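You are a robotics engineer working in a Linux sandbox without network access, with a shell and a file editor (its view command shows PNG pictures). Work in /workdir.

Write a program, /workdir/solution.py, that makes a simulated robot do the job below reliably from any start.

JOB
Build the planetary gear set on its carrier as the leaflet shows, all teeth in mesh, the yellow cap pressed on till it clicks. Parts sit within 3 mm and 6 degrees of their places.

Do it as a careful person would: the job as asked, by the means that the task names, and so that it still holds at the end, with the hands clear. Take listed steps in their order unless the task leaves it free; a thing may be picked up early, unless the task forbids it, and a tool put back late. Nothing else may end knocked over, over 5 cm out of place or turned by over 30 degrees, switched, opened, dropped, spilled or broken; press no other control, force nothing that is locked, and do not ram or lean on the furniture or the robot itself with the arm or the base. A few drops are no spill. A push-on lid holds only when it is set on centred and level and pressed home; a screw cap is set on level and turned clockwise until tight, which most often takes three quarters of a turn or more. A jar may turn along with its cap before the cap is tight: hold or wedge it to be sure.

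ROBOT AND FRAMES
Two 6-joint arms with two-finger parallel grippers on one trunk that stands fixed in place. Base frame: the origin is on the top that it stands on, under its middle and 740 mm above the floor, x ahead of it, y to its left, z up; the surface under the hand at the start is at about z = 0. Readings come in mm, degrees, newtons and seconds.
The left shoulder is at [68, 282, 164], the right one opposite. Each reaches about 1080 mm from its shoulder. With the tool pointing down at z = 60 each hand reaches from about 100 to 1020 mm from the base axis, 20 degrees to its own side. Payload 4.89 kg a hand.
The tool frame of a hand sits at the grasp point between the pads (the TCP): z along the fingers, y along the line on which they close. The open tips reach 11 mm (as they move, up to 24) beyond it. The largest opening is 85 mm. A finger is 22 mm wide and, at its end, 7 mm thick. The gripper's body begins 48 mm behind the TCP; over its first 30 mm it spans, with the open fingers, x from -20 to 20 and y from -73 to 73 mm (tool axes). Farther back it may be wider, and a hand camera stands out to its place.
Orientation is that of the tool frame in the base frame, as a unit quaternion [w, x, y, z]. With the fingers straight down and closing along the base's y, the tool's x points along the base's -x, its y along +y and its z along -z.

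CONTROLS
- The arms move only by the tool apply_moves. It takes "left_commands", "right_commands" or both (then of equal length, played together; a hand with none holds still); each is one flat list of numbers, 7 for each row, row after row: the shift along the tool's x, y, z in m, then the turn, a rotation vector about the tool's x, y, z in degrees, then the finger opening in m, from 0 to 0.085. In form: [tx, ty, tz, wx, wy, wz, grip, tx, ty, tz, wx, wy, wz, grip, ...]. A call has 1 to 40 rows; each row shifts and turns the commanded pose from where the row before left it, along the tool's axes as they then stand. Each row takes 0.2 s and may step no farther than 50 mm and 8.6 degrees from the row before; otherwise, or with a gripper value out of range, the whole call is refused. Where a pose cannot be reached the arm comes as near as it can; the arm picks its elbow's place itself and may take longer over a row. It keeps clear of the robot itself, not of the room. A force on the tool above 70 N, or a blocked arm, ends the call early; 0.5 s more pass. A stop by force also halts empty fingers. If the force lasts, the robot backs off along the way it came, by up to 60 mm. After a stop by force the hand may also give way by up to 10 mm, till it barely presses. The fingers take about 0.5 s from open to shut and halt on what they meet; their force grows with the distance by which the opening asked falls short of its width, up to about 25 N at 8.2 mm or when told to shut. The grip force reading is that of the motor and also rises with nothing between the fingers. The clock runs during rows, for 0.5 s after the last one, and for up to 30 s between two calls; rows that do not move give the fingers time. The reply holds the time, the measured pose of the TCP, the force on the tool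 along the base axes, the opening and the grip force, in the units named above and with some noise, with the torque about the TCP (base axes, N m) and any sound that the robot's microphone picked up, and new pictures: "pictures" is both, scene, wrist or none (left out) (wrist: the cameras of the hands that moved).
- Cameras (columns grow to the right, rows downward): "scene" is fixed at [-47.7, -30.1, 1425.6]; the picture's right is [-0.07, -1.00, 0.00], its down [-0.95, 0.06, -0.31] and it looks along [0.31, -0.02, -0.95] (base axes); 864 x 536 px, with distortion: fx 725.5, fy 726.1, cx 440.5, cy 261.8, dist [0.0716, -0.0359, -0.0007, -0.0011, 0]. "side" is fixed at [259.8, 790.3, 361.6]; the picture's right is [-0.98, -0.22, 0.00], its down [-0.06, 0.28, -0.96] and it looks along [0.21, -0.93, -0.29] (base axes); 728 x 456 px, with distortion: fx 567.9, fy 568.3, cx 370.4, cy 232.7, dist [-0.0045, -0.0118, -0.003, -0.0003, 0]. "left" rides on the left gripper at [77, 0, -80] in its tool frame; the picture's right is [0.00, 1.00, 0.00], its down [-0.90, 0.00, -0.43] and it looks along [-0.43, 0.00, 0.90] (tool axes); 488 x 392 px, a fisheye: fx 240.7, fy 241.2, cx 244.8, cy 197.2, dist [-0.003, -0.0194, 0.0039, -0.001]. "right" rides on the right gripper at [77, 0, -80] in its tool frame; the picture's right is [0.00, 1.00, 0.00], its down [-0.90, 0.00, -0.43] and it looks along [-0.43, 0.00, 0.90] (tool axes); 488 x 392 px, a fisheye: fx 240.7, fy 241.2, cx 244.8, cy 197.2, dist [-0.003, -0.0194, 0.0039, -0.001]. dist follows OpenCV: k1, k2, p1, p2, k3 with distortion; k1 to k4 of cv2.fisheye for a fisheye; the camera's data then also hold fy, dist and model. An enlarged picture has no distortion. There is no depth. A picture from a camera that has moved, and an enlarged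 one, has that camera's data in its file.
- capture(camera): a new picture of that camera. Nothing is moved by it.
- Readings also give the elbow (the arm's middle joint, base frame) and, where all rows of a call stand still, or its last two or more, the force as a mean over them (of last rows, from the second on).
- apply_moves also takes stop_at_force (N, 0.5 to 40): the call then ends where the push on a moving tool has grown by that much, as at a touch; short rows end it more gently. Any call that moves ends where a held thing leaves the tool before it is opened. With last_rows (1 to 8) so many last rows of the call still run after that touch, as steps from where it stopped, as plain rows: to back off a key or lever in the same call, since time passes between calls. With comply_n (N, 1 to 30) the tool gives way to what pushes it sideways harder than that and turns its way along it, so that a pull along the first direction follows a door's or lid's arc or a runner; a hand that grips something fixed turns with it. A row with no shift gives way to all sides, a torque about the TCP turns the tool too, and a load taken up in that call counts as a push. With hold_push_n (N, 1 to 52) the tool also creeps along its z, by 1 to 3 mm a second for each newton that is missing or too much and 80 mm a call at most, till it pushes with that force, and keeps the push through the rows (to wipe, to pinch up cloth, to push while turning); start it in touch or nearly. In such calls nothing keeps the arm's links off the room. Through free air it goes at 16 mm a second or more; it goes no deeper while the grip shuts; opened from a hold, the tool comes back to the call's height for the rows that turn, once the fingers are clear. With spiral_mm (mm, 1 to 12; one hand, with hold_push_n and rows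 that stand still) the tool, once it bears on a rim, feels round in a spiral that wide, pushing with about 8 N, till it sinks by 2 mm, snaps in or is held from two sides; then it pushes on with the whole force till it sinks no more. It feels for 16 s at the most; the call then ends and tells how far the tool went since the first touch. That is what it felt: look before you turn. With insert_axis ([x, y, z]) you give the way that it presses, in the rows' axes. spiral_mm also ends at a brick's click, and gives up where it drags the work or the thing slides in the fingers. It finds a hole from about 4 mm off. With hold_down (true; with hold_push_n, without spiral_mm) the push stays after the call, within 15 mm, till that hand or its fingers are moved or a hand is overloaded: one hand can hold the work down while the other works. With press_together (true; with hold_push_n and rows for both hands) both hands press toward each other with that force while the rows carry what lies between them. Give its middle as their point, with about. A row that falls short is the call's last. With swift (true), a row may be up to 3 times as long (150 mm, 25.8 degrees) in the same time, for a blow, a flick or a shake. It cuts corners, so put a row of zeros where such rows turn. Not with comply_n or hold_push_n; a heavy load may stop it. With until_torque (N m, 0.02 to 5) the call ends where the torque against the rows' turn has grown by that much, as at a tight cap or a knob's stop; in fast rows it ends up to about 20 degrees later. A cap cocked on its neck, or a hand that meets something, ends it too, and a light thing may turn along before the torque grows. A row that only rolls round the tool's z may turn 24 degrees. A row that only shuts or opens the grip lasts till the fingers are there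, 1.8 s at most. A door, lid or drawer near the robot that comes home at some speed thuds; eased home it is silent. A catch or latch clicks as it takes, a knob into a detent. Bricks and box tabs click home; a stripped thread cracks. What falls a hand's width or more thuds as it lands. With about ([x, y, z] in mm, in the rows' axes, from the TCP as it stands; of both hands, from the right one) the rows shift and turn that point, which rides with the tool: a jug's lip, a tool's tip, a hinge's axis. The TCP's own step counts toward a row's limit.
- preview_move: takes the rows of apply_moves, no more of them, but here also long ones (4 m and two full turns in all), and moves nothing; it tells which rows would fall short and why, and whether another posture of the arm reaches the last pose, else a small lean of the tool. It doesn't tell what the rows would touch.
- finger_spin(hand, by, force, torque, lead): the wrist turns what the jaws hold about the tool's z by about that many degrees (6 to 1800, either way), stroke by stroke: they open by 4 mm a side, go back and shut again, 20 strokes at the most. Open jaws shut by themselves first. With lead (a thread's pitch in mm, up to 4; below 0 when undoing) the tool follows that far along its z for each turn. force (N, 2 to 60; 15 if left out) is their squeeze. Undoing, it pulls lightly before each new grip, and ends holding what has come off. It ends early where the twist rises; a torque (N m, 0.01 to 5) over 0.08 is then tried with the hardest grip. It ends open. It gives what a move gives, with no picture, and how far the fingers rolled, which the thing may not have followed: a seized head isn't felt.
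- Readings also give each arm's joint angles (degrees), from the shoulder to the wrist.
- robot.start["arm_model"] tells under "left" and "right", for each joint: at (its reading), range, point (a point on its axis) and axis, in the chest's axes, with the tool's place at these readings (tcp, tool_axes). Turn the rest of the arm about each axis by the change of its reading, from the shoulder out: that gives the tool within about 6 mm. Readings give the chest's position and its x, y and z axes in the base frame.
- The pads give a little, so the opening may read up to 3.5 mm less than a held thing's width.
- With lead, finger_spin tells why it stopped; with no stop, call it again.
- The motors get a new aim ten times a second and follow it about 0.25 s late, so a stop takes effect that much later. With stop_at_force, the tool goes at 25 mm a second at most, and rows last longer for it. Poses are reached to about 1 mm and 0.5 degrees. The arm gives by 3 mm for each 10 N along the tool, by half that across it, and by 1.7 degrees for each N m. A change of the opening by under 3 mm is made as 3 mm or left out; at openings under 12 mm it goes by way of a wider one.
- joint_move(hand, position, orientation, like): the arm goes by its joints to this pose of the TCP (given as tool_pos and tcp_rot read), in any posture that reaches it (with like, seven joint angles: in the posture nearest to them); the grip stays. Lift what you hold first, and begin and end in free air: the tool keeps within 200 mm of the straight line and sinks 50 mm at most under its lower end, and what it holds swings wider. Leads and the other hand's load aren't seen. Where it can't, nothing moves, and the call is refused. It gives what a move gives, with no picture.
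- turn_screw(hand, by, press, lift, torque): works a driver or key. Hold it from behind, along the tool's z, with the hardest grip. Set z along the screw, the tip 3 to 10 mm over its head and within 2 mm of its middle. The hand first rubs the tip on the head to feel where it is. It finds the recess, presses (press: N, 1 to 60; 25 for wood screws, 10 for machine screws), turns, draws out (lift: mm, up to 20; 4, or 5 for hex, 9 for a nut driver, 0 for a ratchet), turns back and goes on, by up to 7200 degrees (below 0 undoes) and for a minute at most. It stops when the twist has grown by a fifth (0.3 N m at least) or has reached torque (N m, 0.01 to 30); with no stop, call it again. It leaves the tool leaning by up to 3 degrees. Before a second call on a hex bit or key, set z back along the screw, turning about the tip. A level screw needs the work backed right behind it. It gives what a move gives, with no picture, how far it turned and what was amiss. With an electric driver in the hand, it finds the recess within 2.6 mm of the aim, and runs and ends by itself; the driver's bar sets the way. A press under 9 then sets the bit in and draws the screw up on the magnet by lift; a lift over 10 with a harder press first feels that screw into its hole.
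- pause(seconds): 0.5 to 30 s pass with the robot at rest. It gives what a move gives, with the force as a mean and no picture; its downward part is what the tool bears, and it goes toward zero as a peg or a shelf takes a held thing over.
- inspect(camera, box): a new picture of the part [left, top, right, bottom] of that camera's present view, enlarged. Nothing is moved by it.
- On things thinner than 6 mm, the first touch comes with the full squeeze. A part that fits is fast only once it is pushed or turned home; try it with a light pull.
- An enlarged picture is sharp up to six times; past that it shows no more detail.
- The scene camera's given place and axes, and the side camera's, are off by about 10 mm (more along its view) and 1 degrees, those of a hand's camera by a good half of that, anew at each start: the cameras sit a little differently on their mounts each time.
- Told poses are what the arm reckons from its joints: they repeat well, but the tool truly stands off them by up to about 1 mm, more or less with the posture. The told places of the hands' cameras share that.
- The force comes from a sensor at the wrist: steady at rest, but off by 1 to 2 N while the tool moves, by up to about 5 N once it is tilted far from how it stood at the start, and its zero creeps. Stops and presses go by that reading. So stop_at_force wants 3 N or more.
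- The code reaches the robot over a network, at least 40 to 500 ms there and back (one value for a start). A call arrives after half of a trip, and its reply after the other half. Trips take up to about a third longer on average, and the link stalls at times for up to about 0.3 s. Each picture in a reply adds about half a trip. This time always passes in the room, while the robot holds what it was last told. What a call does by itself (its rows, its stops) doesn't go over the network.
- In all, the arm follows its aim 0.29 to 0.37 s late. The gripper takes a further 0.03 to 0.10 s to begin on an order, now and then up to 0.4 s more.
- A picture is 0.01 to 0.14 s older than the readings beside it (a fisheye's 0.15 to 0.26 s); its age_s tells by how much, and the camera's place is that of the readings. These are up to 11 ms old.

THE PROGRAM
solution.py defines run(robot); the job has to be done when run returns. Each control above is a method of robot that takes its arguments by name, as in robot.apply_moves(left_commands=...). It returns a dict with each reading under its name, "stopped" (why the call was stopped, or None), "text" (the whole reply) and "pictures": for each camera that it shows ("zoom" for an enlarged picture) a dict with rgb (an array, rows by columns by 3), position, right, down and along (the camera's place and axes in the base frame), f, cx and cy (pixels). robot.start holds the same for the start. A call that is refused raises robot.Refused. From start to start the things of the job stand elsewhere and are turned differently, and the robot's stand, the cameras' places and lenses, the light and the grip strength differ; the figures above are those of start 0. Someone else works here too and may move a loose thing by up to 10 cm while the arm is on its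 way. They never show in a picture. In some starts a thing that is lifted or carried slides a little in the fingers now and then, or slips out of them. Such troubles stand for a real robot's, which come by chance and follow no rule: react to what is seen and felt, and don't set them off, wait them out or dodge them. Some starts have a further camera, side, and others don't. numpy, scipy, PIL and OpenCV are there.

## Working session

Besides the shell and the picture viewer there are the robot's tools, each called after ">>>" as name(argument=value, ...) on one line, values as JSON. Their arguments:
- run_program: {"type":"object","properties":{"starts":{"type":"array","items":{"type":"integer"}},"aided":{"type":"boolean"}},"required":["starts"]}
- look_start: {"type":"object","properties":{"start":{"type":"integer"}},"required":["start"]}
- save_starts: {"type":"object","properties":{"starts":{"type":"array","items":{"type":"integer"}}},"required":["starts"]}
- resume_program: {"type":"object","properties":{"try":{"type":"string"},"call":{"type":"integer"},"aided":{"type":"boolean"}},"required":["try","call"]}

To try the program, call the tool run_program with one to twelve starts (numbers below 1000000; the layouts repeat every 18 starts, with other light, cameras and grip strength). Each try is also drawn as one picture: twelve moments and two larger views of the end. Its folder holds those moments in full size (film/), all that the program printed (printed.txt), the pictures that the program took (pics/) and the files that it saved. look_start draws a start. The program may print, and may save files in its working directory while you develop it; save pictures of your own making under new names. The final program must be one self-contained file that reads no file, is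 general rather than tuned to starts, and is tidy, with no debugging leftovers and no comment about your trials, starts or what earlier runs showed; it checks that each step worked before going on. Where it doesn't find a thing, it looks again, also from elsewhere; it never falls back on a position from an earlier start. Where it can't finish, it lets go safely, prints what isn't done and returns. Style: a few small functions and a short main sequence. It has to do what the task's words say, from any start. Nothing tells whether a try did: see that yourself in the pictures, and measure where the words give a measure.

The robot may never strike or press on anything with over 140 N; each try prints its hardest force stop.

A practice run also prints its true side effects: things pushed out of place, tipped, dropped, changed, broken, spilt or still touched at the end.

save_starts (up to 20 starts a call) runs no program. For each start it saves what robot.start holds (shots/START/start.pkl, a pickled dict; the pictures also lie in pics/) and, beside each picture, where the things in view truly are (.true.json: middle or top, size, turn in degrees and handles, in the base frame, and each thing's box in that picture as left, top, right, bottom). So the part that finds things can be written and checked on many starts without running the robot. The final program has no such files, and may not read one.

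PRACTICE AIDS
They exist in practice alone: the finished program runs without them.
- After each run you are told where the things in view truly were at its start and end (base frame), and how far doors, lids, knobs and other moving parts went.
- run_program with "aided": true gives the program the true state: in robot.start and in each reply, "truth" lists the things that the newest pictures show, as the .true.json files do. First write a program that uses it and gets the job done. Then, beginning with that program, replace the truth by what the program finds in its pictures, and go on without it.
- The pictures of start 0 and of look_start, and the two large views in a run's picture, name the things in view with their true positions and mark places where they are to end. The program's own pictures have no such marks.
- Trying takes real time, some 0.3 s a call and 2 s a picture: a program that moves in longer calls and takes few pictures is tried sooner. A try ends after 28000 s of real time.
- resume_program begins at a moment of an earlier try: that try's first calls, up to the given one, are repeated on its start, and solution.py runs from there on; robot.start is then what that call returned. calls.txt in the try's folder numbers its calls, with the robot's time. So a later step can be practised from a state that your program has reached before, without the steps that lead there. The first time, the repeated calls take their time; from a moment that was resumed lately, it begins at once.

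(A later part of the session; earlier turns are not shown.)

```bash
    for heading, lean, roll, distance in ((0, 0, 0, 240), (-80, 10, 0, 215), (-40, -10, 15, 215),
                                          (0, 22, 0, 205), (40, 0, -15, 215), (80, -10, 0, 240)):
        cell.go(arm, arm.viewpoint(arm.facing(middle, heading) @ turn(X, roll) @ turn(Y, lean), middle, distance, 55))
        view = arm.look(middle, 105)
        score, pose = best(refind([view], CARRIER, shift(z=z) @ carrier, 25, (9, 9, 9, 3, 3, 3)) for z in (-6, 0, 6))
        log('cal %.2f' % score, desc(pose))  #dev
        if score > LIKELY:
            views.append(view)
            seen.append(view.outline(CARRIER, pose)[:2])
            carrier = shift(*pose[:2, 3]) @ turn(Z, bearing_of(pose[:3, 0])) if len(views) == 1 else carrier
    if len(views) < 4:
        raise Trouble(f'the {arm.side} camera does not show the carrier well')

    def unpack(values):
        return shift(*values[:3]) @ turn(values[3:6]), nudge(carrier, np.r_[values[6:9], 0, 0, values[9]])

    def errors(values):
        mount, pose = unpack(values)
        pairs = [(View(None, view.pose @ mount, view.f, view.centre), *marks) for view, marks in zip(views, seen)]
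        return np.r_[np.vstack([view.project(carry(pose, points)) - pixels for view, points, pixels in pairs]).ravel(), 3 * pose[2, 3]]

    arm.mount, arm.carrier = unpack(least_squares(errors, np.zeros(10), loss='soft_l1').x)
    cell.fixtures[CARRIER].pose = arm.carrier
    log('mount', arm.mount[:3, 3], spin_of(arm.mount), desc(arm.carrier))  #dev


def find_fixtures(cell, views):
    for shape in (CARRIER, BOARD, LEAFLET):
        score, _, pose = best(found for view in views for found in sightings(view, shape, shape.rests, lambda place: [0]))
        log('fixture', shape.name, '%.2f' % score, desc(pose))  #dev
        if score > (0.27 if shape is CARRIER else 0.42) and shape not in cell.fixtures:
            cell.fixtures[shape] = Thing(shape, pose)


def survey(cell):
    """Finds the carrier, the board and the leaflet, calibrates both cameras and finds the parts."""
    pictures = []
    for spread in (0, 70, -50):
        if len(cell.fixtures) < 3:
            pictures += cell.sweep(spread)
            find_fixtures(cell, [view for _, view in pictures])
    if len(cell.fixtures) < 3:
        raise Trouble('did not find the carrier, the board with the pins and the leaflet')
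    for arm in cell.arms[::-1]:
        calibrate(cell, arm)
    for arm, view in pictures:
        view.pose = view.pose @ arm.mount
    views = [view for _, view in pictures]
    for shape in (BOARD, LEAFLET):
        thing = cell.fixtures[shape]
        thing.pose = best(refind([view], shape, thing.pose, 20, (9, 9, 0.1, 0.1, 0.1, 2)) for view in views)[1]
        log('fixture', shape.name, desc(thing.pose))  #dev
    cell.loose = [Thing(PIN, cell.fixtures[BOARD].pose @ shift(x, y, 3)) for x, y in PIN_HOLES]
    cell.adopt(views, COUNTS, LIKELY, upright_only=True)
    cell.adopt(views, COUNTS, 0.33)
    for v in views: shot('sweep', v, [(t.shape, t.pose) for t in cell.things()])  #dev


E
cat > src/g_task.py <<'E'
# ---------------------------------------------------------------- handling one part

class Load:
    """A part in a hand: the width at which the fingers have it, and its pose in the tool's frame."""

    def __init__(self, arm, part, hold):
        self.arm, self.part, self.width, self.hold = arm, part, arm.opening, hold

    @property
    def pose(self):
        return self.arm.pose @ self.hold

    def check(self):
        self.part.pose = self.pose
        if self.arm.opening < self.width - 4:
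            raise Trouble(f'the {self.part.shape.name} slipped out of the fingers')

    def move(self, *poses, **options):
        """Takes the part through these poses; tells whether it got there without being stopped."""
        arrived = self.arm.move(*[pose @ inv(self.hold) for pose in poses], **options)
        self.check()
        return arrived

    def measure(self):
        """Looks at the part in the fingers, and takes note if it has slid or turned there."""
        shape, tool = self.part.shape, self.arm.pose
        view = self.arm.look(carry(self.pose, shape.middle), max(45, shape.size + 15))
        local = [View(view.rgb, inv(tool) @ view.pose, view.f, view.centre, [Gripper(np.eye(4), self.arm.opening)])]
        freedom, reaches = (0.4, 0.3, 2, 8 if shape is RING else 1, 3, 3), (3, 2, 1.5, 1, 0.6, 0.4, 0.4)
        score, hold = fit(local, shape, self.hold, freedom, reaches[2:])
        if score < SURE or shape is RING:
            pad, down = shift(z=tip_length(self.width) - 5), -tool[2, :3] * (1, 0, 1)
            swings = [turn(X, a) for a in (-12, -8, -4, 0, 4, 8, 12)] if shape is RING else [turn(Y, a) for a in (0, -8, 8, -20, 20)]
            tries = [fit(local, shape, shift(*drop * down) @ pad @ swing @ inv(pad) @ self.hold, freedom, reaches)
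                     for drop in (0, -3, 3, 6, 9, 12) for swing in swings]
            score, hold = best([(score + 0.06, hold)] + [(s - 0.002 * norm(spin_of(h @ inv(self.hold))), h) for s, h in tries])
        moved, turned = carry(hold, shape.middle) - carry(self.hold, shape.middle), spin_of(hold @ inv(self.hold))
        log('held %.2f' % score, 'moved', moved, 'turned', turned); shot('held', view, [(shape, tool @ hold)])  #dev
        if score > 0.25 and (shape is RING or norm(turned) > 4):
            self.hold = hold
        elif score > 0.25 and norm(moved) > 1:
            self.hold = shift(*moved) @ self.hold

    def let_go(self):
        self.check()
        self.arm.set_grip(self.width + 2 * GAP)
        self.arm.move(self.arm.aim @ shift(z=-15), step=8, still=0)
        self.arm.move(self.arm.aim @ shift(z=-50), still=2)


def spun(pose, period):
    """The pose at all those turns about its axis that come to the same."""
    return np.array([pose @ turn(Z, angle) for angle in np.arange(0, 360, period or 15)])


def seat_of(cell, arm, index):
    """The poses that the part of a step may take on the carrier; a gear's are those in which it meshes."""
    shape, place, _ = STEPS[index]
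    seat, phases = arm.carrier @ place, []
    for other in cell.fitted.values():
        if shape is PLANET and other.shape is RING:
            way = bearing_of(seat[:2, 3] - arm.carrier[:2, 3])
            phases.append(way + 3 * (bearing_of(other.pose[:3, 0]) + RING.period / 2 - way))
        elif shape is SUN and other.shape is PLANET:
            way = bearing_of(other.pose[:2, 3] - seat[:2, 3])
            phases.append(2 * way - bearing_of(other.pose[:3, 0]) - PLANET.period / 2)
    if phases:
        log('phases', wrap(np.array(phases), 22.5))  #dev
        seat = shift(*seat[:3, 3]) @ turn(Z, np.degrees(np.angle(np.exp(16j * np.radians(phases)).mean())) / 16)
    return spun(seat, shape.period)


def first_grasp(cell, arms, part, targets):
    """The best grasp that its arm can reach, or None."""
    refused = []
    for arm, width, tool, pose in grasps(arms, part, targets, cell.obstacles(part)):
        if len(refused) > 25:
            break
        if not any(other is arm and norm(spin_of(inv(tool) @ turned)) < 5 for other, turned in refused):
            if arm.reaches(tool @ shift(z=-70), tool):
                part.pose = pose
                return arm, width, tool
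            refused.append((arm, tool))


def plan(cell, part, index, arms):
    """How to take a part, and the poses on the bench to put it to first if it can't go straight to its seat."""
    grasp = first_grasp(cell, arms, part, seat_of(cell, arms[0], index))
    if grasp:
        return grasp, None
    spot = cell.free_spot(part.middle)
    for tilt, height in sorted(part.shape.rests)[:2]:
        rest = turn(Y, tilt)
        rest = shift(*-carry(rest, part.shape.middle)[:2], height) @ rest
        targets = np.vstack([spun(shift(*spot) @ turn(Z, yaw) @ rest, 10) for yaw in range(0, 360 if tilt else 1, 30)])
        grasp = first_grasp(cell, arms, part, targets)
        if grasp:
            return grasp, targets
    raise Trouble(f'found no way to take the {part.shape.name}')


def study(cell, part):
    """Finds out from two sides how a part lies, or that it isn't there."""
    radius = part.shape.size + 40
    arm, first = cell.overlook(part.middle, max(210, 2.6 * radius), radius)
    for aside in (70 * Y, -70 * Y, -70 * X, 70 * X):
        pose = arm.aim @ shift(*aside)
        if arm.can_take(pose) and Gripper(pose, 85).room(cell.obstacles(), ahead=10) > 8 and arm.reaches(pose):
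            break
    cell.go(arm, pose)
    views = [first, arm.look(part.middle, radius)]
    score, pose = any_way(views, part.shape, part.middle, cell.levels(part.middle, part))
    log('study', part.shape.name, '%.2f' % score, desc(pose)); [shot('study', v, [(part.shape, pose)]) for v in views]  #dev
    cell.loose.remove(part)
    if score < 0.33 or cell.is_taken(part.shape, pose):
        cell.decoys.append((part.shape, part.middle))
        raise Lost(part)
    part.pose = pose
    cell.loose.append(part)


class Lost(Trouble):
    def __init__(self, part):
        super().__init__(f'the {part.shape.name} is not where it was')
        self.place = part.middle


def approach(cell, part, index):
    """Brings a hand before a part and measures that on the way; gives the plan, or None if it isn't as thought."""
    shape, radius = part.shape, max(48, part.shape.size + 20)
    (arm, width, tool), targets = plan(cell, part, index, cell.arms)
    log('PLAN', shape.name, desc(part.pose), '|', arm.side, desc(tool @ DOWN), 'staged' * (targets is not None))  #dev
    views, arm.grip = [], 85.0
    for distance, aside in ((165 + 1.2 * shape.size, 15), (None, 0)):
        pose = arm.viewpoint(tool, part.middle, distance, aside) if distance else tool @ shift(z=-65)
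        if distance and not (arm.can_take(pose) and Gripper(pose, 85).room(cell.obstacles(), ahead=10) > 8):
            pose = tool @ shift(z=-130)
        cell.go(arm, pose)
        views.insert(0, cell.look(arm, part, radius))
        score, pose = refind(views, shape, part.pose, 15, FREE if len(views) > 1 or shape is RING else FLAT)
        log('seen %.2f' % score, desc(pose)); shot(shape.name, views[0], [(shape, pose)])  #dev
        if score < (LIKELY if tilt_of(pose) > 45 else SURE):
            return None
        part.pose = upright(pose) if tilt_of(pose) < 1.5 else pose
        grasp = first_grasp(cell, [arm], part, seat_of(cell, arm, index) if targets is None else targets)
        if not grasp:
            return None
        _, width, tool = grasp
    return grasp, targets


def take(cell, part, arm, width, tool):
    """Closes the fingers on a part."""
    arm.grip = min(85.0, width + 2 * GAP)
    if norm(spin_of(inv(tool) @ arm.aim)) > 4:
        cell.go(arm, tool @ shift(z=-65))
    clear = carry(inv(tool), part.skin)[:, 2].min() - tip_length(width) - 12
    arm.move(tool @ shift(z=max(clear, -60)), still=3)
    arm.settle()
    arm.move(tool, step=5, stop_at_force=6)
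    if carry(inv(tool), arm.pose[:3, 3])[2] < -2:
        cell.bumps.append(carry(arm.pose, grid((-9, -1, 0), 18 * X, 2 * Y, 4) * (1, arm.grip / 2 + 4, 0) + tip_length(width) * Z))
    else:
        hold = inv(arm.pose) @ part.pose
        arm.set_grip(0)
        if -4 < arm.opening - width < 3:
            offset = carry(hold, part.shape.middle)[1] + part.shape.grips[0][3]
            return Load(arm, part, shift(y=-offset) @ hold)
        arm.set_grip(width + 2 * GAP)
    arm.move(arm.aim @ shift(z=-65), step=15)
    raise Trouble(f'the fingers did not get hold of the {part.shape.name}')


def bring(cell, load, targets, above):
    """Carries a part to this high over the best of its targets, measures it in the fingers, and gives that target."""
    arm, part = load.arm, load.part
    for _ in range(3):
        options = releases(arm, load.hold, load.width, targets, cell.obstacles(part))
        tool = next((tool for _, tool in itertools.islice(options, 12) if arm.reaches(shift(z=above) @ tool, tool)), None)
        if tool is None:
            raise Trouble(f'found no way to set the {part.shape.name} down')
        target, before = tool @ load.hold, load.hold
        try:
            cell.go(arm, shift(z=above) @ tool, part, load.hold)
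        finally:
            load.check()
        load.measure()
        if norm(spin_of(inv(before) @ load.hold)) < 8:
            break
    return target


def work_in(load, seat, entry):
    """Lowers a part into its seat by feel, easing it to and fro where it catches; gives how high it still is."""
    def height():
        return load.pose[2, 3] - seat[2, 3]

    for radius, twist in ((0, 0), (0.7, 5), (1.4, 9), (2.2, 12)):
        if radius:
            centre = shift(z=height()) @ seat
            angles = np.linspace(0, 4 * np.pi, 25)[1:]
            ring = [shift(radius * np.cos(a), radius * np.sin(a)) @ centre @ turn(Z, twist * np.sin(1.5 * a)) for a in angles]
            load.move(*ring, centre, still=0, hold_push_n=5, insert_axis=list(-load.arm.pose[2, :3]))
            load.arm.aim = load.arm.pose
        if height() > 1.5:
            load.move(shift(z=-2) @ seat, step=3, stop_at_force=7)
        if height() > 1.5:
            load.measure()
        log('  height %.1f' % height(), (inv(seat) @ load.pose)[:2, 3])  #dev
        if height() < 1.5:
            break
    return height()


def insert(cell, load, index):
    """Takes a held part to its seat on the carrier and lets go of it there."""
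    shape, _, entry = STEPS[index]
    for _ in range(3):
        seat = bring(cell, load, seat_of(cell, load.arm, index), entry + 20)
        tops = [carry(t.pose, Z * t.shape.height) - seat[:3, 3] for t in cell.fitted.values() if t.shape in (PIN, SUN)]
        aside = next((np.clip(top[:2], -2, 2) for top in tops if norm(top[:2]) < 5), (0, 0))
        if load.move(*[shift(*aside, z) @ seat for z in (entry + 6, entry - 5)], step=5, still=0, stop_at_force=7):
            pass
        if work_in(load, seat, entry) < entry - 4:
            return load.let_go()
        load.move(shift(z=entry + 20) @ seat, step=8)
    raise Trouble(f'the {shape.name} does not go into its place')


def set_down(cell, load, targets):
    """Puts a held part down on the bench."""
    target = bring(cell, load, targets, 25)
    load.move(shift(z=-4) @ target, step=3, stop_at_force=4)
    load.let_go()
    load.part.pose = target


def inspect_seat(cell, arm, index):
    """Looks from two sides for the part of a step on the axis of its seat; gives its pose there, or None."""
    shape, place, entry = STEPS[index]
    seat = Thing(shape, arm.carrier @ place)
    views, arm.grip = [], 85.0
    for aside in (75, 0):
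        facing = arm.facing(seat.middle, np.clip(arm.heading(arm.aim), -70, 70))
        cell.go(arm, arm.viewpoint(facing, seat.middle * (1, 1, 0) + 60 * Z, 190, aside))
        centre = seat.middle if aside else carry(arm.carrier, 50 * Z)
        views.insert(0, arm.look(centre, max(50, shape.size + 15) if aside else 78, cell.fitted.values()))
    score, pose = refind(views, shape, seat.pose, 4, FREE)
    if score < SURE:
        score, pose = best(refind(views, shape, shift(z=z) @ seat.pose, 5, FREE) for z in np.arange(0, entry + 4, 3))
    log('SEAT', shape.name, '%.2f' % score, desc(inv(seat.pose) @ pose)); [shot('seat', v, [(shape, pose)]) for v in views]  #dev
    for thing in cell.fitted.values():
        if thing.shape in (PIN, RING, PLANET) and shape in (PIN, BUSH, RING, PLANET):
            views[0].screens = [t for t in cell.fitted.values() if t is not thing] + [cell.fixtures[CARRIER], Thing(shape, pose)]
            s, p = refind(views[:1], thing.shape, thing.pose, 3, (2, 2, 0.2, 0.3, 0.3, 10))
            log('     also', thing.shape.name, '%.2f' % s, desc(inv(arm.carrier) @ p))  #dev
            thing.pose = p if s > LIKELY else thing.pose
    return pose if score > LIKELY else None


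def is_home(arm, index, pose):
    error = inv(arm.carrier @ STEPS[index][1]) @ pose
    return norm(error[:2, 3]) < 3 and error[2, 3] < (12 if STEPS[index][0] is CAP else 2) and tilt_of(error) < 5


def attempt(cell, index):
    """One try at a step: takes a part and puts it into its seat, or onto the bench to be taken anew."""
    shape = STEPS[index][0]
    part = min((t for t in cell.loose if t.shape is shape), key=lambda t: norm(t.middle - cell.fixtures[CARRIER].middle))
    planned = approach(cell, part, index)
    if not planned:
        study(cell, part)
        return
    (arm, width, tool), targets = planned
    load = take(cell, part, arm, width, tool)
    try:
        load.move(shift(z=20) @ load.pose, step=8, still=0)
        if targets is not None:
            return set_down(cell, load, targets)
        insert(cell, load, index)
    except Trouble as trouble:
        log('TROUBLE', trouble)  #dev
        if arm.opening > load.width - 4:
            return set_down(cell, load, spun(shift(*cell.free_spot(part.middle)), shape.period))
        arm.move(shift(z=40) @ arm.aim, step=15)
    cell.loose.remove(part)
    pose = inspect_seat(cell, arm, index) if norm((part.middle - cell.fixtures[CARRIER].middle)[:2]) < 70 else None
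    if pose is None:
        raise Lost(part)
    part.pose = pose
    if is_home(arm, index, pose):
        cell.fitted[index] = part
    else:
        cell.loose.append(part)


def install(cell, index):
    """Tries till the part of a step is seen to sit in its place."""
    shape, near = STEPS[index][0], None
    for _ in range(14):
        try:
            if near is not None or not any(thing.shape is shape for thing in cell.loose):
                cell.search(shape, near)
            near = None
            attempt(cell, index)
        except Lost as lost:
            log('LOST', lost, lost.place)  #dev
            near = lost.place
        except Trouble as trouble:
            log('TROUBLE', trouble)  #dev
        if index in cell.fitted:
            return
    raise Trouble(f'could not fit the {shape.name}')


def press_cap(cell):
    """Presses the cap down with the shut fingers till it clicks."""
    cap = cell.fitted[len(STEPS) - 1]
    arm = min(cell.arms, key=lambda arm: norm(arm.pose[:3, 3] - cap.middle))
    top = carry(cap.pose, CAP.height * Z)
    tool = arm.facing(top + tip_length(0) * Z, 0)
    arm.grip = 0.0
    cell.go(arm, shift(z=15) @ tool)
    for force in (4, 10, 20, 30, 40):
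        arm.move(shift(z=-25) @ tool, step=2, stop_at_force=force)
        log('PRESS', force, arm.pose[2, 3] - 24, arm.reply['text'][-300:] if 'click' in arm.reply['text'] else '')  #dev
    arm.move(shift(z=30) @ tool)
    inspect_seat(cell, arm, len(STEPS) - 1)


def run(robot):
    resumed(robot)  #dev
    cell = Cell(robot)
    try:
        survey(cell)
        for index in range(len(STEPS)):
            install(cell, index)
        press_cap(cell)
        print('The gear set is built.')
    except Trouble as trouble:
        print('Not done:', trouble)
    for arm in cell.arms:
        arm.travel(arm.rest, cell.obstacles())
E
python3 - <<'E'
s=open('/workdir/dev/head.py').read()
s=s.replace("        g = v.gripper\n","").replace("gripper=g and vars(g)","screens=[(x.shape.name, x.pose) if isinstance(x, Thing) else ('hand', vars(x)) for x in v.screens]")
open('/workdir/dev/head.py','w').write(s)
E
./mk.sh; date
```

```text
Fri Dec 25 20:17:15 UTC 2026
```

>>> run_program(starts=[0,19], aided=true)

```text
start 0: the program ran to its end; ended at 565 s after 336 calls; force stops 0; side effects: none; picture: runs/013_start0/film.png
truly, at the start (base frame, mm): planet pin middle [427.0, 246.0, 26.0], turned -90.0 degrees; flanged bush middle [403.0, 299.0, 12.0], turned 151.0 degrees; planet gear middle [501.0, -105.0, 11.0], turned 164.0 degrees; planet pin middle [427.0, 192.0, 26.0], turned -90.0 degrees; flanged bush middle [514.0, 27.0, 12.0], turned -74.0 degrees; planet gear middle [228.0, -132.0, 11.0], turned -2.0 degrees; planet pin middle [427.0, 138.0, 26.0], turned -90.0 degrees; flanged bush middle [181.0, 25.0, 12.0], turned 95.0 degrees; planet gear middle [313.0, -348.0, 11.0], turned -140.0 degrees; planet pin middle [427.0, 84.0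, 26.0], turned -90.0 degrees; flanged bush middle [248.0, 62.0, 12.0], turned -112.0 degrees; planet gear middle [258.0, -1.0, 11.0], turned -165.0 degrees; ring gear middle [366.0, -514.0, 11.0], turned -146.0 degrees; sun gear middle [193.0, 148.0, 36.0], turned 118.0 degrees; carrier plate middle [468.0, -284.0, 13.0], turned -100.0 degrees; ball bearing middle [503.0, -40.0, 5.0], turned 11.0 degrees
truly, at the end (base frame, mm): planet pin middle [385.0, -139.0, 46.0], turned -124.0 degrees; flanged bush middle [385.0, -139.0, 46.0], turned 113.0 degrees; planet gear middle [424.0, -99.0, 48.0], turned 170.0 degrees; planet pin middle [345.0, -100.0, 46.0], turned -123.0 degrees; flanged bush middle [424.0, -100.0, 46.0], turned -88.0 degrees; planet gear middle [167.0, -198.0, 11.0], turned 1.0 degrees; planet pin middle [385.0, -60.0, 46.0], turned -104.0 degrees; flanged bush middle [345.0, -100.0, 46.0], turned 110.0 degrees; planet gear middle [313.0, -348.0, 11.0], turned -140.0 degrees; planet pin middle [424.0, -100.0, 46.0], turned -101.0 degrees; flanged bush middle [385.0, -61.0, 46.0], turned -177.0 degrees; planet gear middle [258.0, -1.0, 11.0], turned -165.0 degrees; ring gear middle [384.0, -100.0, 39.0], turned -112.0 degrees; sun gear middle [193.0, 148.0, 36.0], turned 118.0 degrees; carrier plate middle [468.0, -284.0, 13.0], turned -100.0 degrees; ball bearing middle [503.0, -40.0, 5.0], turned 11.0 degrees
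Not done: could not fit the planet gear

start 19: the program ran to its end; ended at 783 s after 543 calls; force stops 0; side effects: none; picture: runs/013_start19/film.png
truly, at the start (base frame, mm): planet pin middle [427.0, 396.0, 26.0], turned -90.0 degrees; flanged bush middle [531.0, 298.0, 12.0], turned -1.0 degrees; planet gear middle [311.0, -107.0, 11.0], turned 170.0 degrees; planet pin middle [427.0, 342.0, 26.0], turned -90.0 degrees; flanged bush middle [362.0, 363.0, 24.0], turned 80.0 degrees; planet gear middle [206.0, 53.0, 11.0], turned 136.0 degrees; planet pin middle [427.0, 288.0, 26.0], turned -90.0 degrees; flanged bush middle [213.0, 364.0, 12.0], turned 51.0 degrees; planet gear middle [294.0, 169.0, 11.0], turned 165.0 degrees; planet pin middle [427.0, 234.0, 26.0], turned -90.0 degrees; flanged bush middle [219.0, 180.0, 12.0], turned -131.0 degrees; planet gear middle [137.0, -72.0, 11.0], turned 80.0 degrees; ring gear middle [382.0, -374.0, 11.0], turned 71.0 degrees; sun gear middle [175.0, 256.0, 36.0], turned 22.0 degrees; carrier plate middle [470.0, -140.0, 13.0], turned -90.0 degrees; ball bearing middle [272.0, 348.0, 17.0], turned 135.0 degrees
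truly, at the end (base frame, mm): planet pin middle [385.0, 10.0, 46.0], turned -135.0 degrees; flanged bush middle [385.0, 90.0, 46.0], turned -32.0 degrees; planet gear middle [385.0, 90.0, 48.0], turned 168.0 degrees; planet pin middle [345.0, 50.0, 46.0], turned -135.0 degrees; flanged bush middle [345.0, 50.0, 46.0], turned 35.0 degrees; planet gear middle [345.0, 50.0, 48.0], turned 146.0 degrees; planet pin middle [385.0, 90.0, 46.0], turned -121.0 degrees; flanged bush middle [386.0, 10.0, 46.0], turned 21.0 degrees; planet gear middle [425.0, 50.0, 48.0], turned 169.0 degrees; planet pin middle [425.0, 50.0, 46.0], turned -104.0 degrees; flanged bush middle [425.0, 50.0, 46.0], turned -131.0 degrees; planet gear middle [386.0, 10.0, 48.0], turned 57.0 degrees; ring gear middle [385.0, 50.0, 39.0], turned 90.0 degrees; sun gear middle [385.0, 50.0, 60.0], turned 24.0 degrees; carrier plate middle [481.0, -142.0, 13.0], turned -88.0 degrees; ball bearing middle [272.0, 348.0, 17.0], turned 135.0 degrees
Not done: could not fit the carrier plate
```

```bash
cd /workdir && ls && wc -l src/*.py dev/head.py && cat src/a_geometry.py src/b_shapes.py
```

```text
__pycache__
dev
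mk.sh
mont.py
pics
runs
shots
solution.py
src
start0
tr.py
v
   64 src/a_geometry.py
  150 src/b_shapes.py
  239 src/c_vision.py
  157 src/d_arm.py
   72 src/e_plan.py
  165 src/f_cell.py
  343 src/g_task.py
   25 dev/head.py
 1215 total
"""Builds the planetary gear set of the leaflet on its carrier.

Every part is found by fitting a model of its edges to the pictures, is measured again in the
fingers, lowered into its place by feel and then checked. Lengths are in mm, angles in degrees,
and a pose is a 4 x 4 matrix in the base frame.
"""
import heapq
import itertools
from functools import cached_property

import cv2
import numpy as np
from numpy.linalg import inv, norm
from scipy.optimize import least_squares
from scipy.spatial.transform import Rotation

X, Y, Z = np.eye(3)


# ---------------------------------------------------------------- poses

def shift(x=0.0, y=0.0, z=0.0):
    pose = np.eye(4)
    pose[:3, 3] = x, y, z
    return pose


def turn(axis, degrees=1.0):
    pose = np.eye(4)
    pose[:3, :3] = Rotation.from_rotvec(np.multiply(axis, degrees), degrees=True).as_matrix()
    return pose


def carry(pose, points):
    return points @ pose[:3, :3].T + pose[:3, 3]


def spin_of(pose):
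    return Rotation.from_matrix(pose[:3, :3]).as_rotvec(degrees=True)


def tilt_of(pose):
    return np.degrees(np.arccos(np.clip(pose[2, 2], -1, 1)))


def bearing_of(vector):
    return np.degrees(np.arctan2(vector[1], vector[0]))


def wrap(angle, period=360.0):
    return (angle + period / 2) % period - period / 2


def nudge(pose, step):
    """The pose, shifted by step[:3] and turned about its own origin by step[3:] (outer axes)."""
    return shift(*pose[:3, 3] + step[:3]) @ turn(step[3:]) @ shift(*-pose[:3, 3]) @ pose


def upright(pose):
    """The pose with its tilt taken out."""
    axis = np.cross(pose[:3, 2], Z)
    return nudge(pose, np.r_[0, 0, 0, axis / (norm(axis) + 1e-12) * tilt_of(pose)])


# ---------------------------------------------------------------- models of the things

SIGHT_STEPS = np.geomspace(0.7, 90, 22)
ORANGE, YELLOW, RED, BLUE = (15, 58), (44, 68), (-22, 14), (200, 235)


def circle(r, z, x=0.0, y=0.0):
    """Edge points of a circle, as rows of place and direction."""
    a = np.linspace(0, 2 * np.pi, int(np.clip(3 * r, 20, 96)), endpoint=False)
    return np.c_[x + r * np.cos(a), y + r * np.sin(a), z + 0 * a, -np.sin(a), np.cos(a), 0 * a]


def line(*corners, step=2.5):
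    """Edge points along straight lines from corner to corner."""
    rows = []
    for a, b in zip(np.array(corners[:-1], float), np.array(corners[1:], float)):
        count = max(1, round(norm(b - a) / step))
        points = a + np.outer(np.arange(count) + 0.5, (b - a) / count)
        rows.append(np.hstack([points, 0 * points + (b - a) / norm(b - a)]))
    return np.vstack(rows)


def around(count, *edges):
    """The edges, repeated evenly round the z axis."""
    rows = np.vstack(edges)
    turns = [turn(Z, 360 * k / count) for k in range(count)]
    return np.vstack([np.c_[carry(t, rows[:, :3]), carry(t, rows[:, 3:])] for t in turns])


def ridges(count, root, tip, z):
    """Both edges of the ridge on each tooth of a gear; one tooth lies on x."""
    return around(count, *[line((root, 0.6 * s, z), (tip, 0.25 * s, z), step=1.3) for s in (-1, 1)])


def grid(corner, one, other, step):
    """Points all over the parallelogram that two sides span from a corner."""
    a, b = (np.linspace(0, 1, int(norm(side) / step) + 2) for side in (one, other))
    return (corner + a[:, None, None] * one + b[:, None] * other).reshape(-1, 3)


class Shape:
    """A thing in its own frame, with z along its axis and the origin in its foot.

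    drums: (bore radius, outer radius, from z, to z) of the round bodies that it consists of
    edges: what a camera sees of it, besides the drums' outlines and the ridges on its teeth
    body: further points of its surface
    hue, paint: the range of its colour, and points at which that shows
    grips: (width, from z, to z, distance from the axis) of the stretches by which it may be taken
    rests: (tilt, height of the origin) of the ways in which it can lie on a flat top
    period: the turn about its axis after which it looks the same, None for a round thing
    """

    def __init__(self, name, drums, edges, teeth=None, body=(), hue=None, paint=None, grips=(), rests=(), period=None):
        self.name, self.drums, self.edges, self.teeth = name, drums, np.vstack(edges), teeth
        self.hue, self.paint, self.grips, self.rests, self.period = hue, paint, grips, [(0, 0), *rests], period
        walls = [circle(r, z) for _, r, low, high in drums for z in np.linspace(low, high, int((high - low) / 4) + 2)]
        self.skin = np.vstack([rows[:, :3] for rows in (self.edges, teeth, *walls, *body) if rows is not None])
        self.height = self.edges[:, 2].max()
        self.middle = Z * self.height / 2
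        self.size = norm((self.skin if drums else self.edges[:, :3]) - self.middle, axis=1).max()

    def seen_from(self, eye, teeth):
        """The edge points that an eye at this place in the thing's frame can see."""
        rows = [self.edges] + ([self.teeth] if teeth and self.teeth is not None else [])
        for _, r, low, high in self.drums:
            if norm(eye[:2]) > max(2 * r, abs(eye[2]) / 4) and high - low > 4:
                for side in (-1, 1):
                    a = np.arctan2(eye[1], eye[0]) + side * np.arccos(r / norm(eye[:2]))
                    rows.append(line(*[(r * np.cos(a), r * np.sin(a), z) for z in (low, high)]))
        rows = np.vstack(rows)
        return rows[~self.hides(rows[:, :3], eye)]

    def hides(self, points, eye):
        """Which of the points lie behind the thing's body."""
        rays = (eye - points) / norm(eye - points, axis=1, keepdims=True)
        x, y, z = points.T[:, None] + rays.T[:, None] * SIGHT_STEPS[:, None]
        r, hidden = np.sqrt(x * x + y * y), np.zeros(z.shape, bool)
        for bore, outer, low, high in self.drums:
            hidden |= (r > 1.02 * bore) & (r < outer - 0.15) & (z > low + 0.1) & (z < high - 0.1)
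        return hidden.any(axis=0)


PITCH = 40
PIN_HOLES = [(62, y) for y in (-81, -27, 27, 81)]
SLOPE = np.array([0.53, 0, 0.85])
HALF_ARM = [(17.5, 15, 6), (44, 12.6, 6), (49.5, 10, 6), (52, 4.5, 6)]

CARRIER = Shape('carrier', [(7.25, 57.1, 30, 34), (0, 68, 6, 30)],
                [circle(7.25, 34), circle(57.1, 34), circle(67.2, 30),
                 around(4, circle(6.15, 34, PITCH), circle(4.7, 6.7, 63, 63), line((70, -66, 6), (70, 66, 6), step=8))],
                body=[grid((-70, -70, 6), 140 * X, 140 * Y, 6), *[circle(r, 34) for r in range(12, 57, 6)]],
                hue=BLUE, paint=around(4, line((54, 66, 6), (66, 54, 6))), period=90)
BOARD = Shape('board', [],
              [line((102, 113, 12), (-102, 113, 12), (-102, -113, 12), (102, -113, 12), (102, 113, 12), step=5),
               circle(7, 12, -68, 69), *[circle(12.3, 12, 0, y) for _, y in PIN_HOLES]],
              body=[grid((-102, -113, 12), 204 * X, 226 * Y, 4), *[circle(4, 21, 0, y) for _, y in PIN_HOLES]])
LEAFLET = Shape('leaflet', [], [line(210 * Y + 60 * SLOPE, 210 * Y, -210 * Y, -210 * Y + 60 * SLOPE, step=3)],
                body=[grid(-215 * Y, 430 * Y, 305 * SLOPE, 9), grid(-215 * Y + 305 * SLOPE, 430 * Y, 100 * X, 18),
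                      *[grid(215 * s * Y, 305 * SLOPE, 120 * X, 15) for s in (-1, 1)]])
PIN = Shape('pin', [(0, 5, 1.3, 44.7)], [circle(3.7, 46), circle(5, 44.7), circle(3.7, 0), circle(5, 1.3)],
            grips=[(10, 22, 45, 0)], rests=[(90, 5)])
BUSH = Shape('bush', [(5.3, 11, 0, 3), (5.3, 7.6, 3, 23.6)],
             [circle(5.3, 24.5), circle(6.7, 24.5), circle(7.6, 23.6), circle(11, 3), circle(11, 0), circle(5.6, 0)],
             hue=ORANGE, paint=np.vstack([circle(9.3, 1.5), circle(6.5, 22)]),
             grips=[(15.2, 4, 23.6, 0)], rests=[(99, 10.9), (180, 24.5)])
RING = Shape('ring gear', [(63.1, 68.2, 0, 17)], [circle(68.2, 17), circle(63.1, 17), circle(68.2, 0)],
             teeth=ridges(48, 62.6, 58.4, 17), body=[circle(58, 8)], grips=[(10.5, 4.5, 17, 63)], period=7.5)
PLANET = Shape('planet gear', [(7.85, 16.8, 0, 14), (7.85, 13, 14, 21)],
               [circle(9, 22), circle(7.85, 21), circle(12.5, 22), circle(13, 14), circle(16.8, 14),
                circle(16.8, 0), circle(9, 0)], teeth=ridges(16, 17.3, 21.9, 14), body=[circle(22, 2), circle(22, 8)],
               grips=[(26, 14, 21.5, 0)], rests=[(180, 22), (90, 22)], period=22.5)
SUN = Shape('sun gear', [(0, 6, 0, 13), (0, 16.8, 13, 27), (0, 11, 27, 34), (0, 8.3, 34, 57), (0, 7, 57, 71)],
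            [circle(7, 71), circle(11, 34), circle(11, 27), circle(16.8, 27), circle(16.8, 13), circle(6, 0.5)],
            teeth=ridges(16, 17.3, 21.9, 27), body=[circle(22, 15), circle(22, 21)],
            grips=[(16.6, 38, 57, 0)], rests=[(109, 29.6)], period=22.5)
PLATE = Shape('carrier plate', [],
              [circle(9.9, 6), around(4, circle(6.4, 6, PITCH), line(*HALF_ARM, *[(x, -y, z) for x, y, z in HALF_ARM[::-1]]))],
              body=[around(4, line((0, 0, 0), (50, 0, 0)))], hue=BLUE, paint=around(4, line((13, 0, 6), (31, 0, 6))),
              grips=[(56, 0, 6, 0)], period=90)
BEARING = Shape('bearing', [(8.5, 17.5, 0.6, 9.4)],
                [circle(9.1, 10), circle(16.8, 10), circle(10.9, 9.8), circle(15.1, 9.8), circle(17.5, 0.6)],
                hue=RED, paint=circle(13, 9.8), grips=[(35, 0, 10, 0)])
CAP = Shape('cap', [(0, 10.1, 0, 16.1)], [circle(9, 17), circle(10.1, 16.1), circle(10.1, 0)],
            hue=YELLOW, paint=circle(2.5, 15), grips=[(20.2, 2, 16, 0)], rests=[(90, 10.1), (180, 17)])

# The leaflet's steps: the part, its place on the carrier, and how high over that it first meets the others.
ON_PINS = [(PITCH, 0), (0, PITCH), (-PITCH, 0), (0, -PITCH)]
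STEPS = [*[(PIN, shift(x, y, 23), 11) for x, y in ON_PINS], *[(BUSH, shift(x, y, 34), 35) for x, y in ON_PINS],
         (RING, shift(z=30), 8), *[(PLANET, shift(x, y, 37), 32) for x, y in ON_PINS], (SUN, shift(z=24), 14),
         (PLATE, shift(z=59), 37), (BEARING, shift(z=65), 31), (CAP, shift(z=81), 15)]


class Thing:
    """A thing of the job and where it was last seen."""

    def __init__(self, shape, pose):
        self.shape, self.pose = shape, pose

    @property
    def middle(self):
        return carry(self.pose, self.shape.middle)

    @property
    def skin(self):
        return carry(self.pose, self.shape.skin)

    def hides(self, points, eye):
        return self.shape.hides(carry(inv(self.pose), points), carry(inv(self.pose), eye))
```

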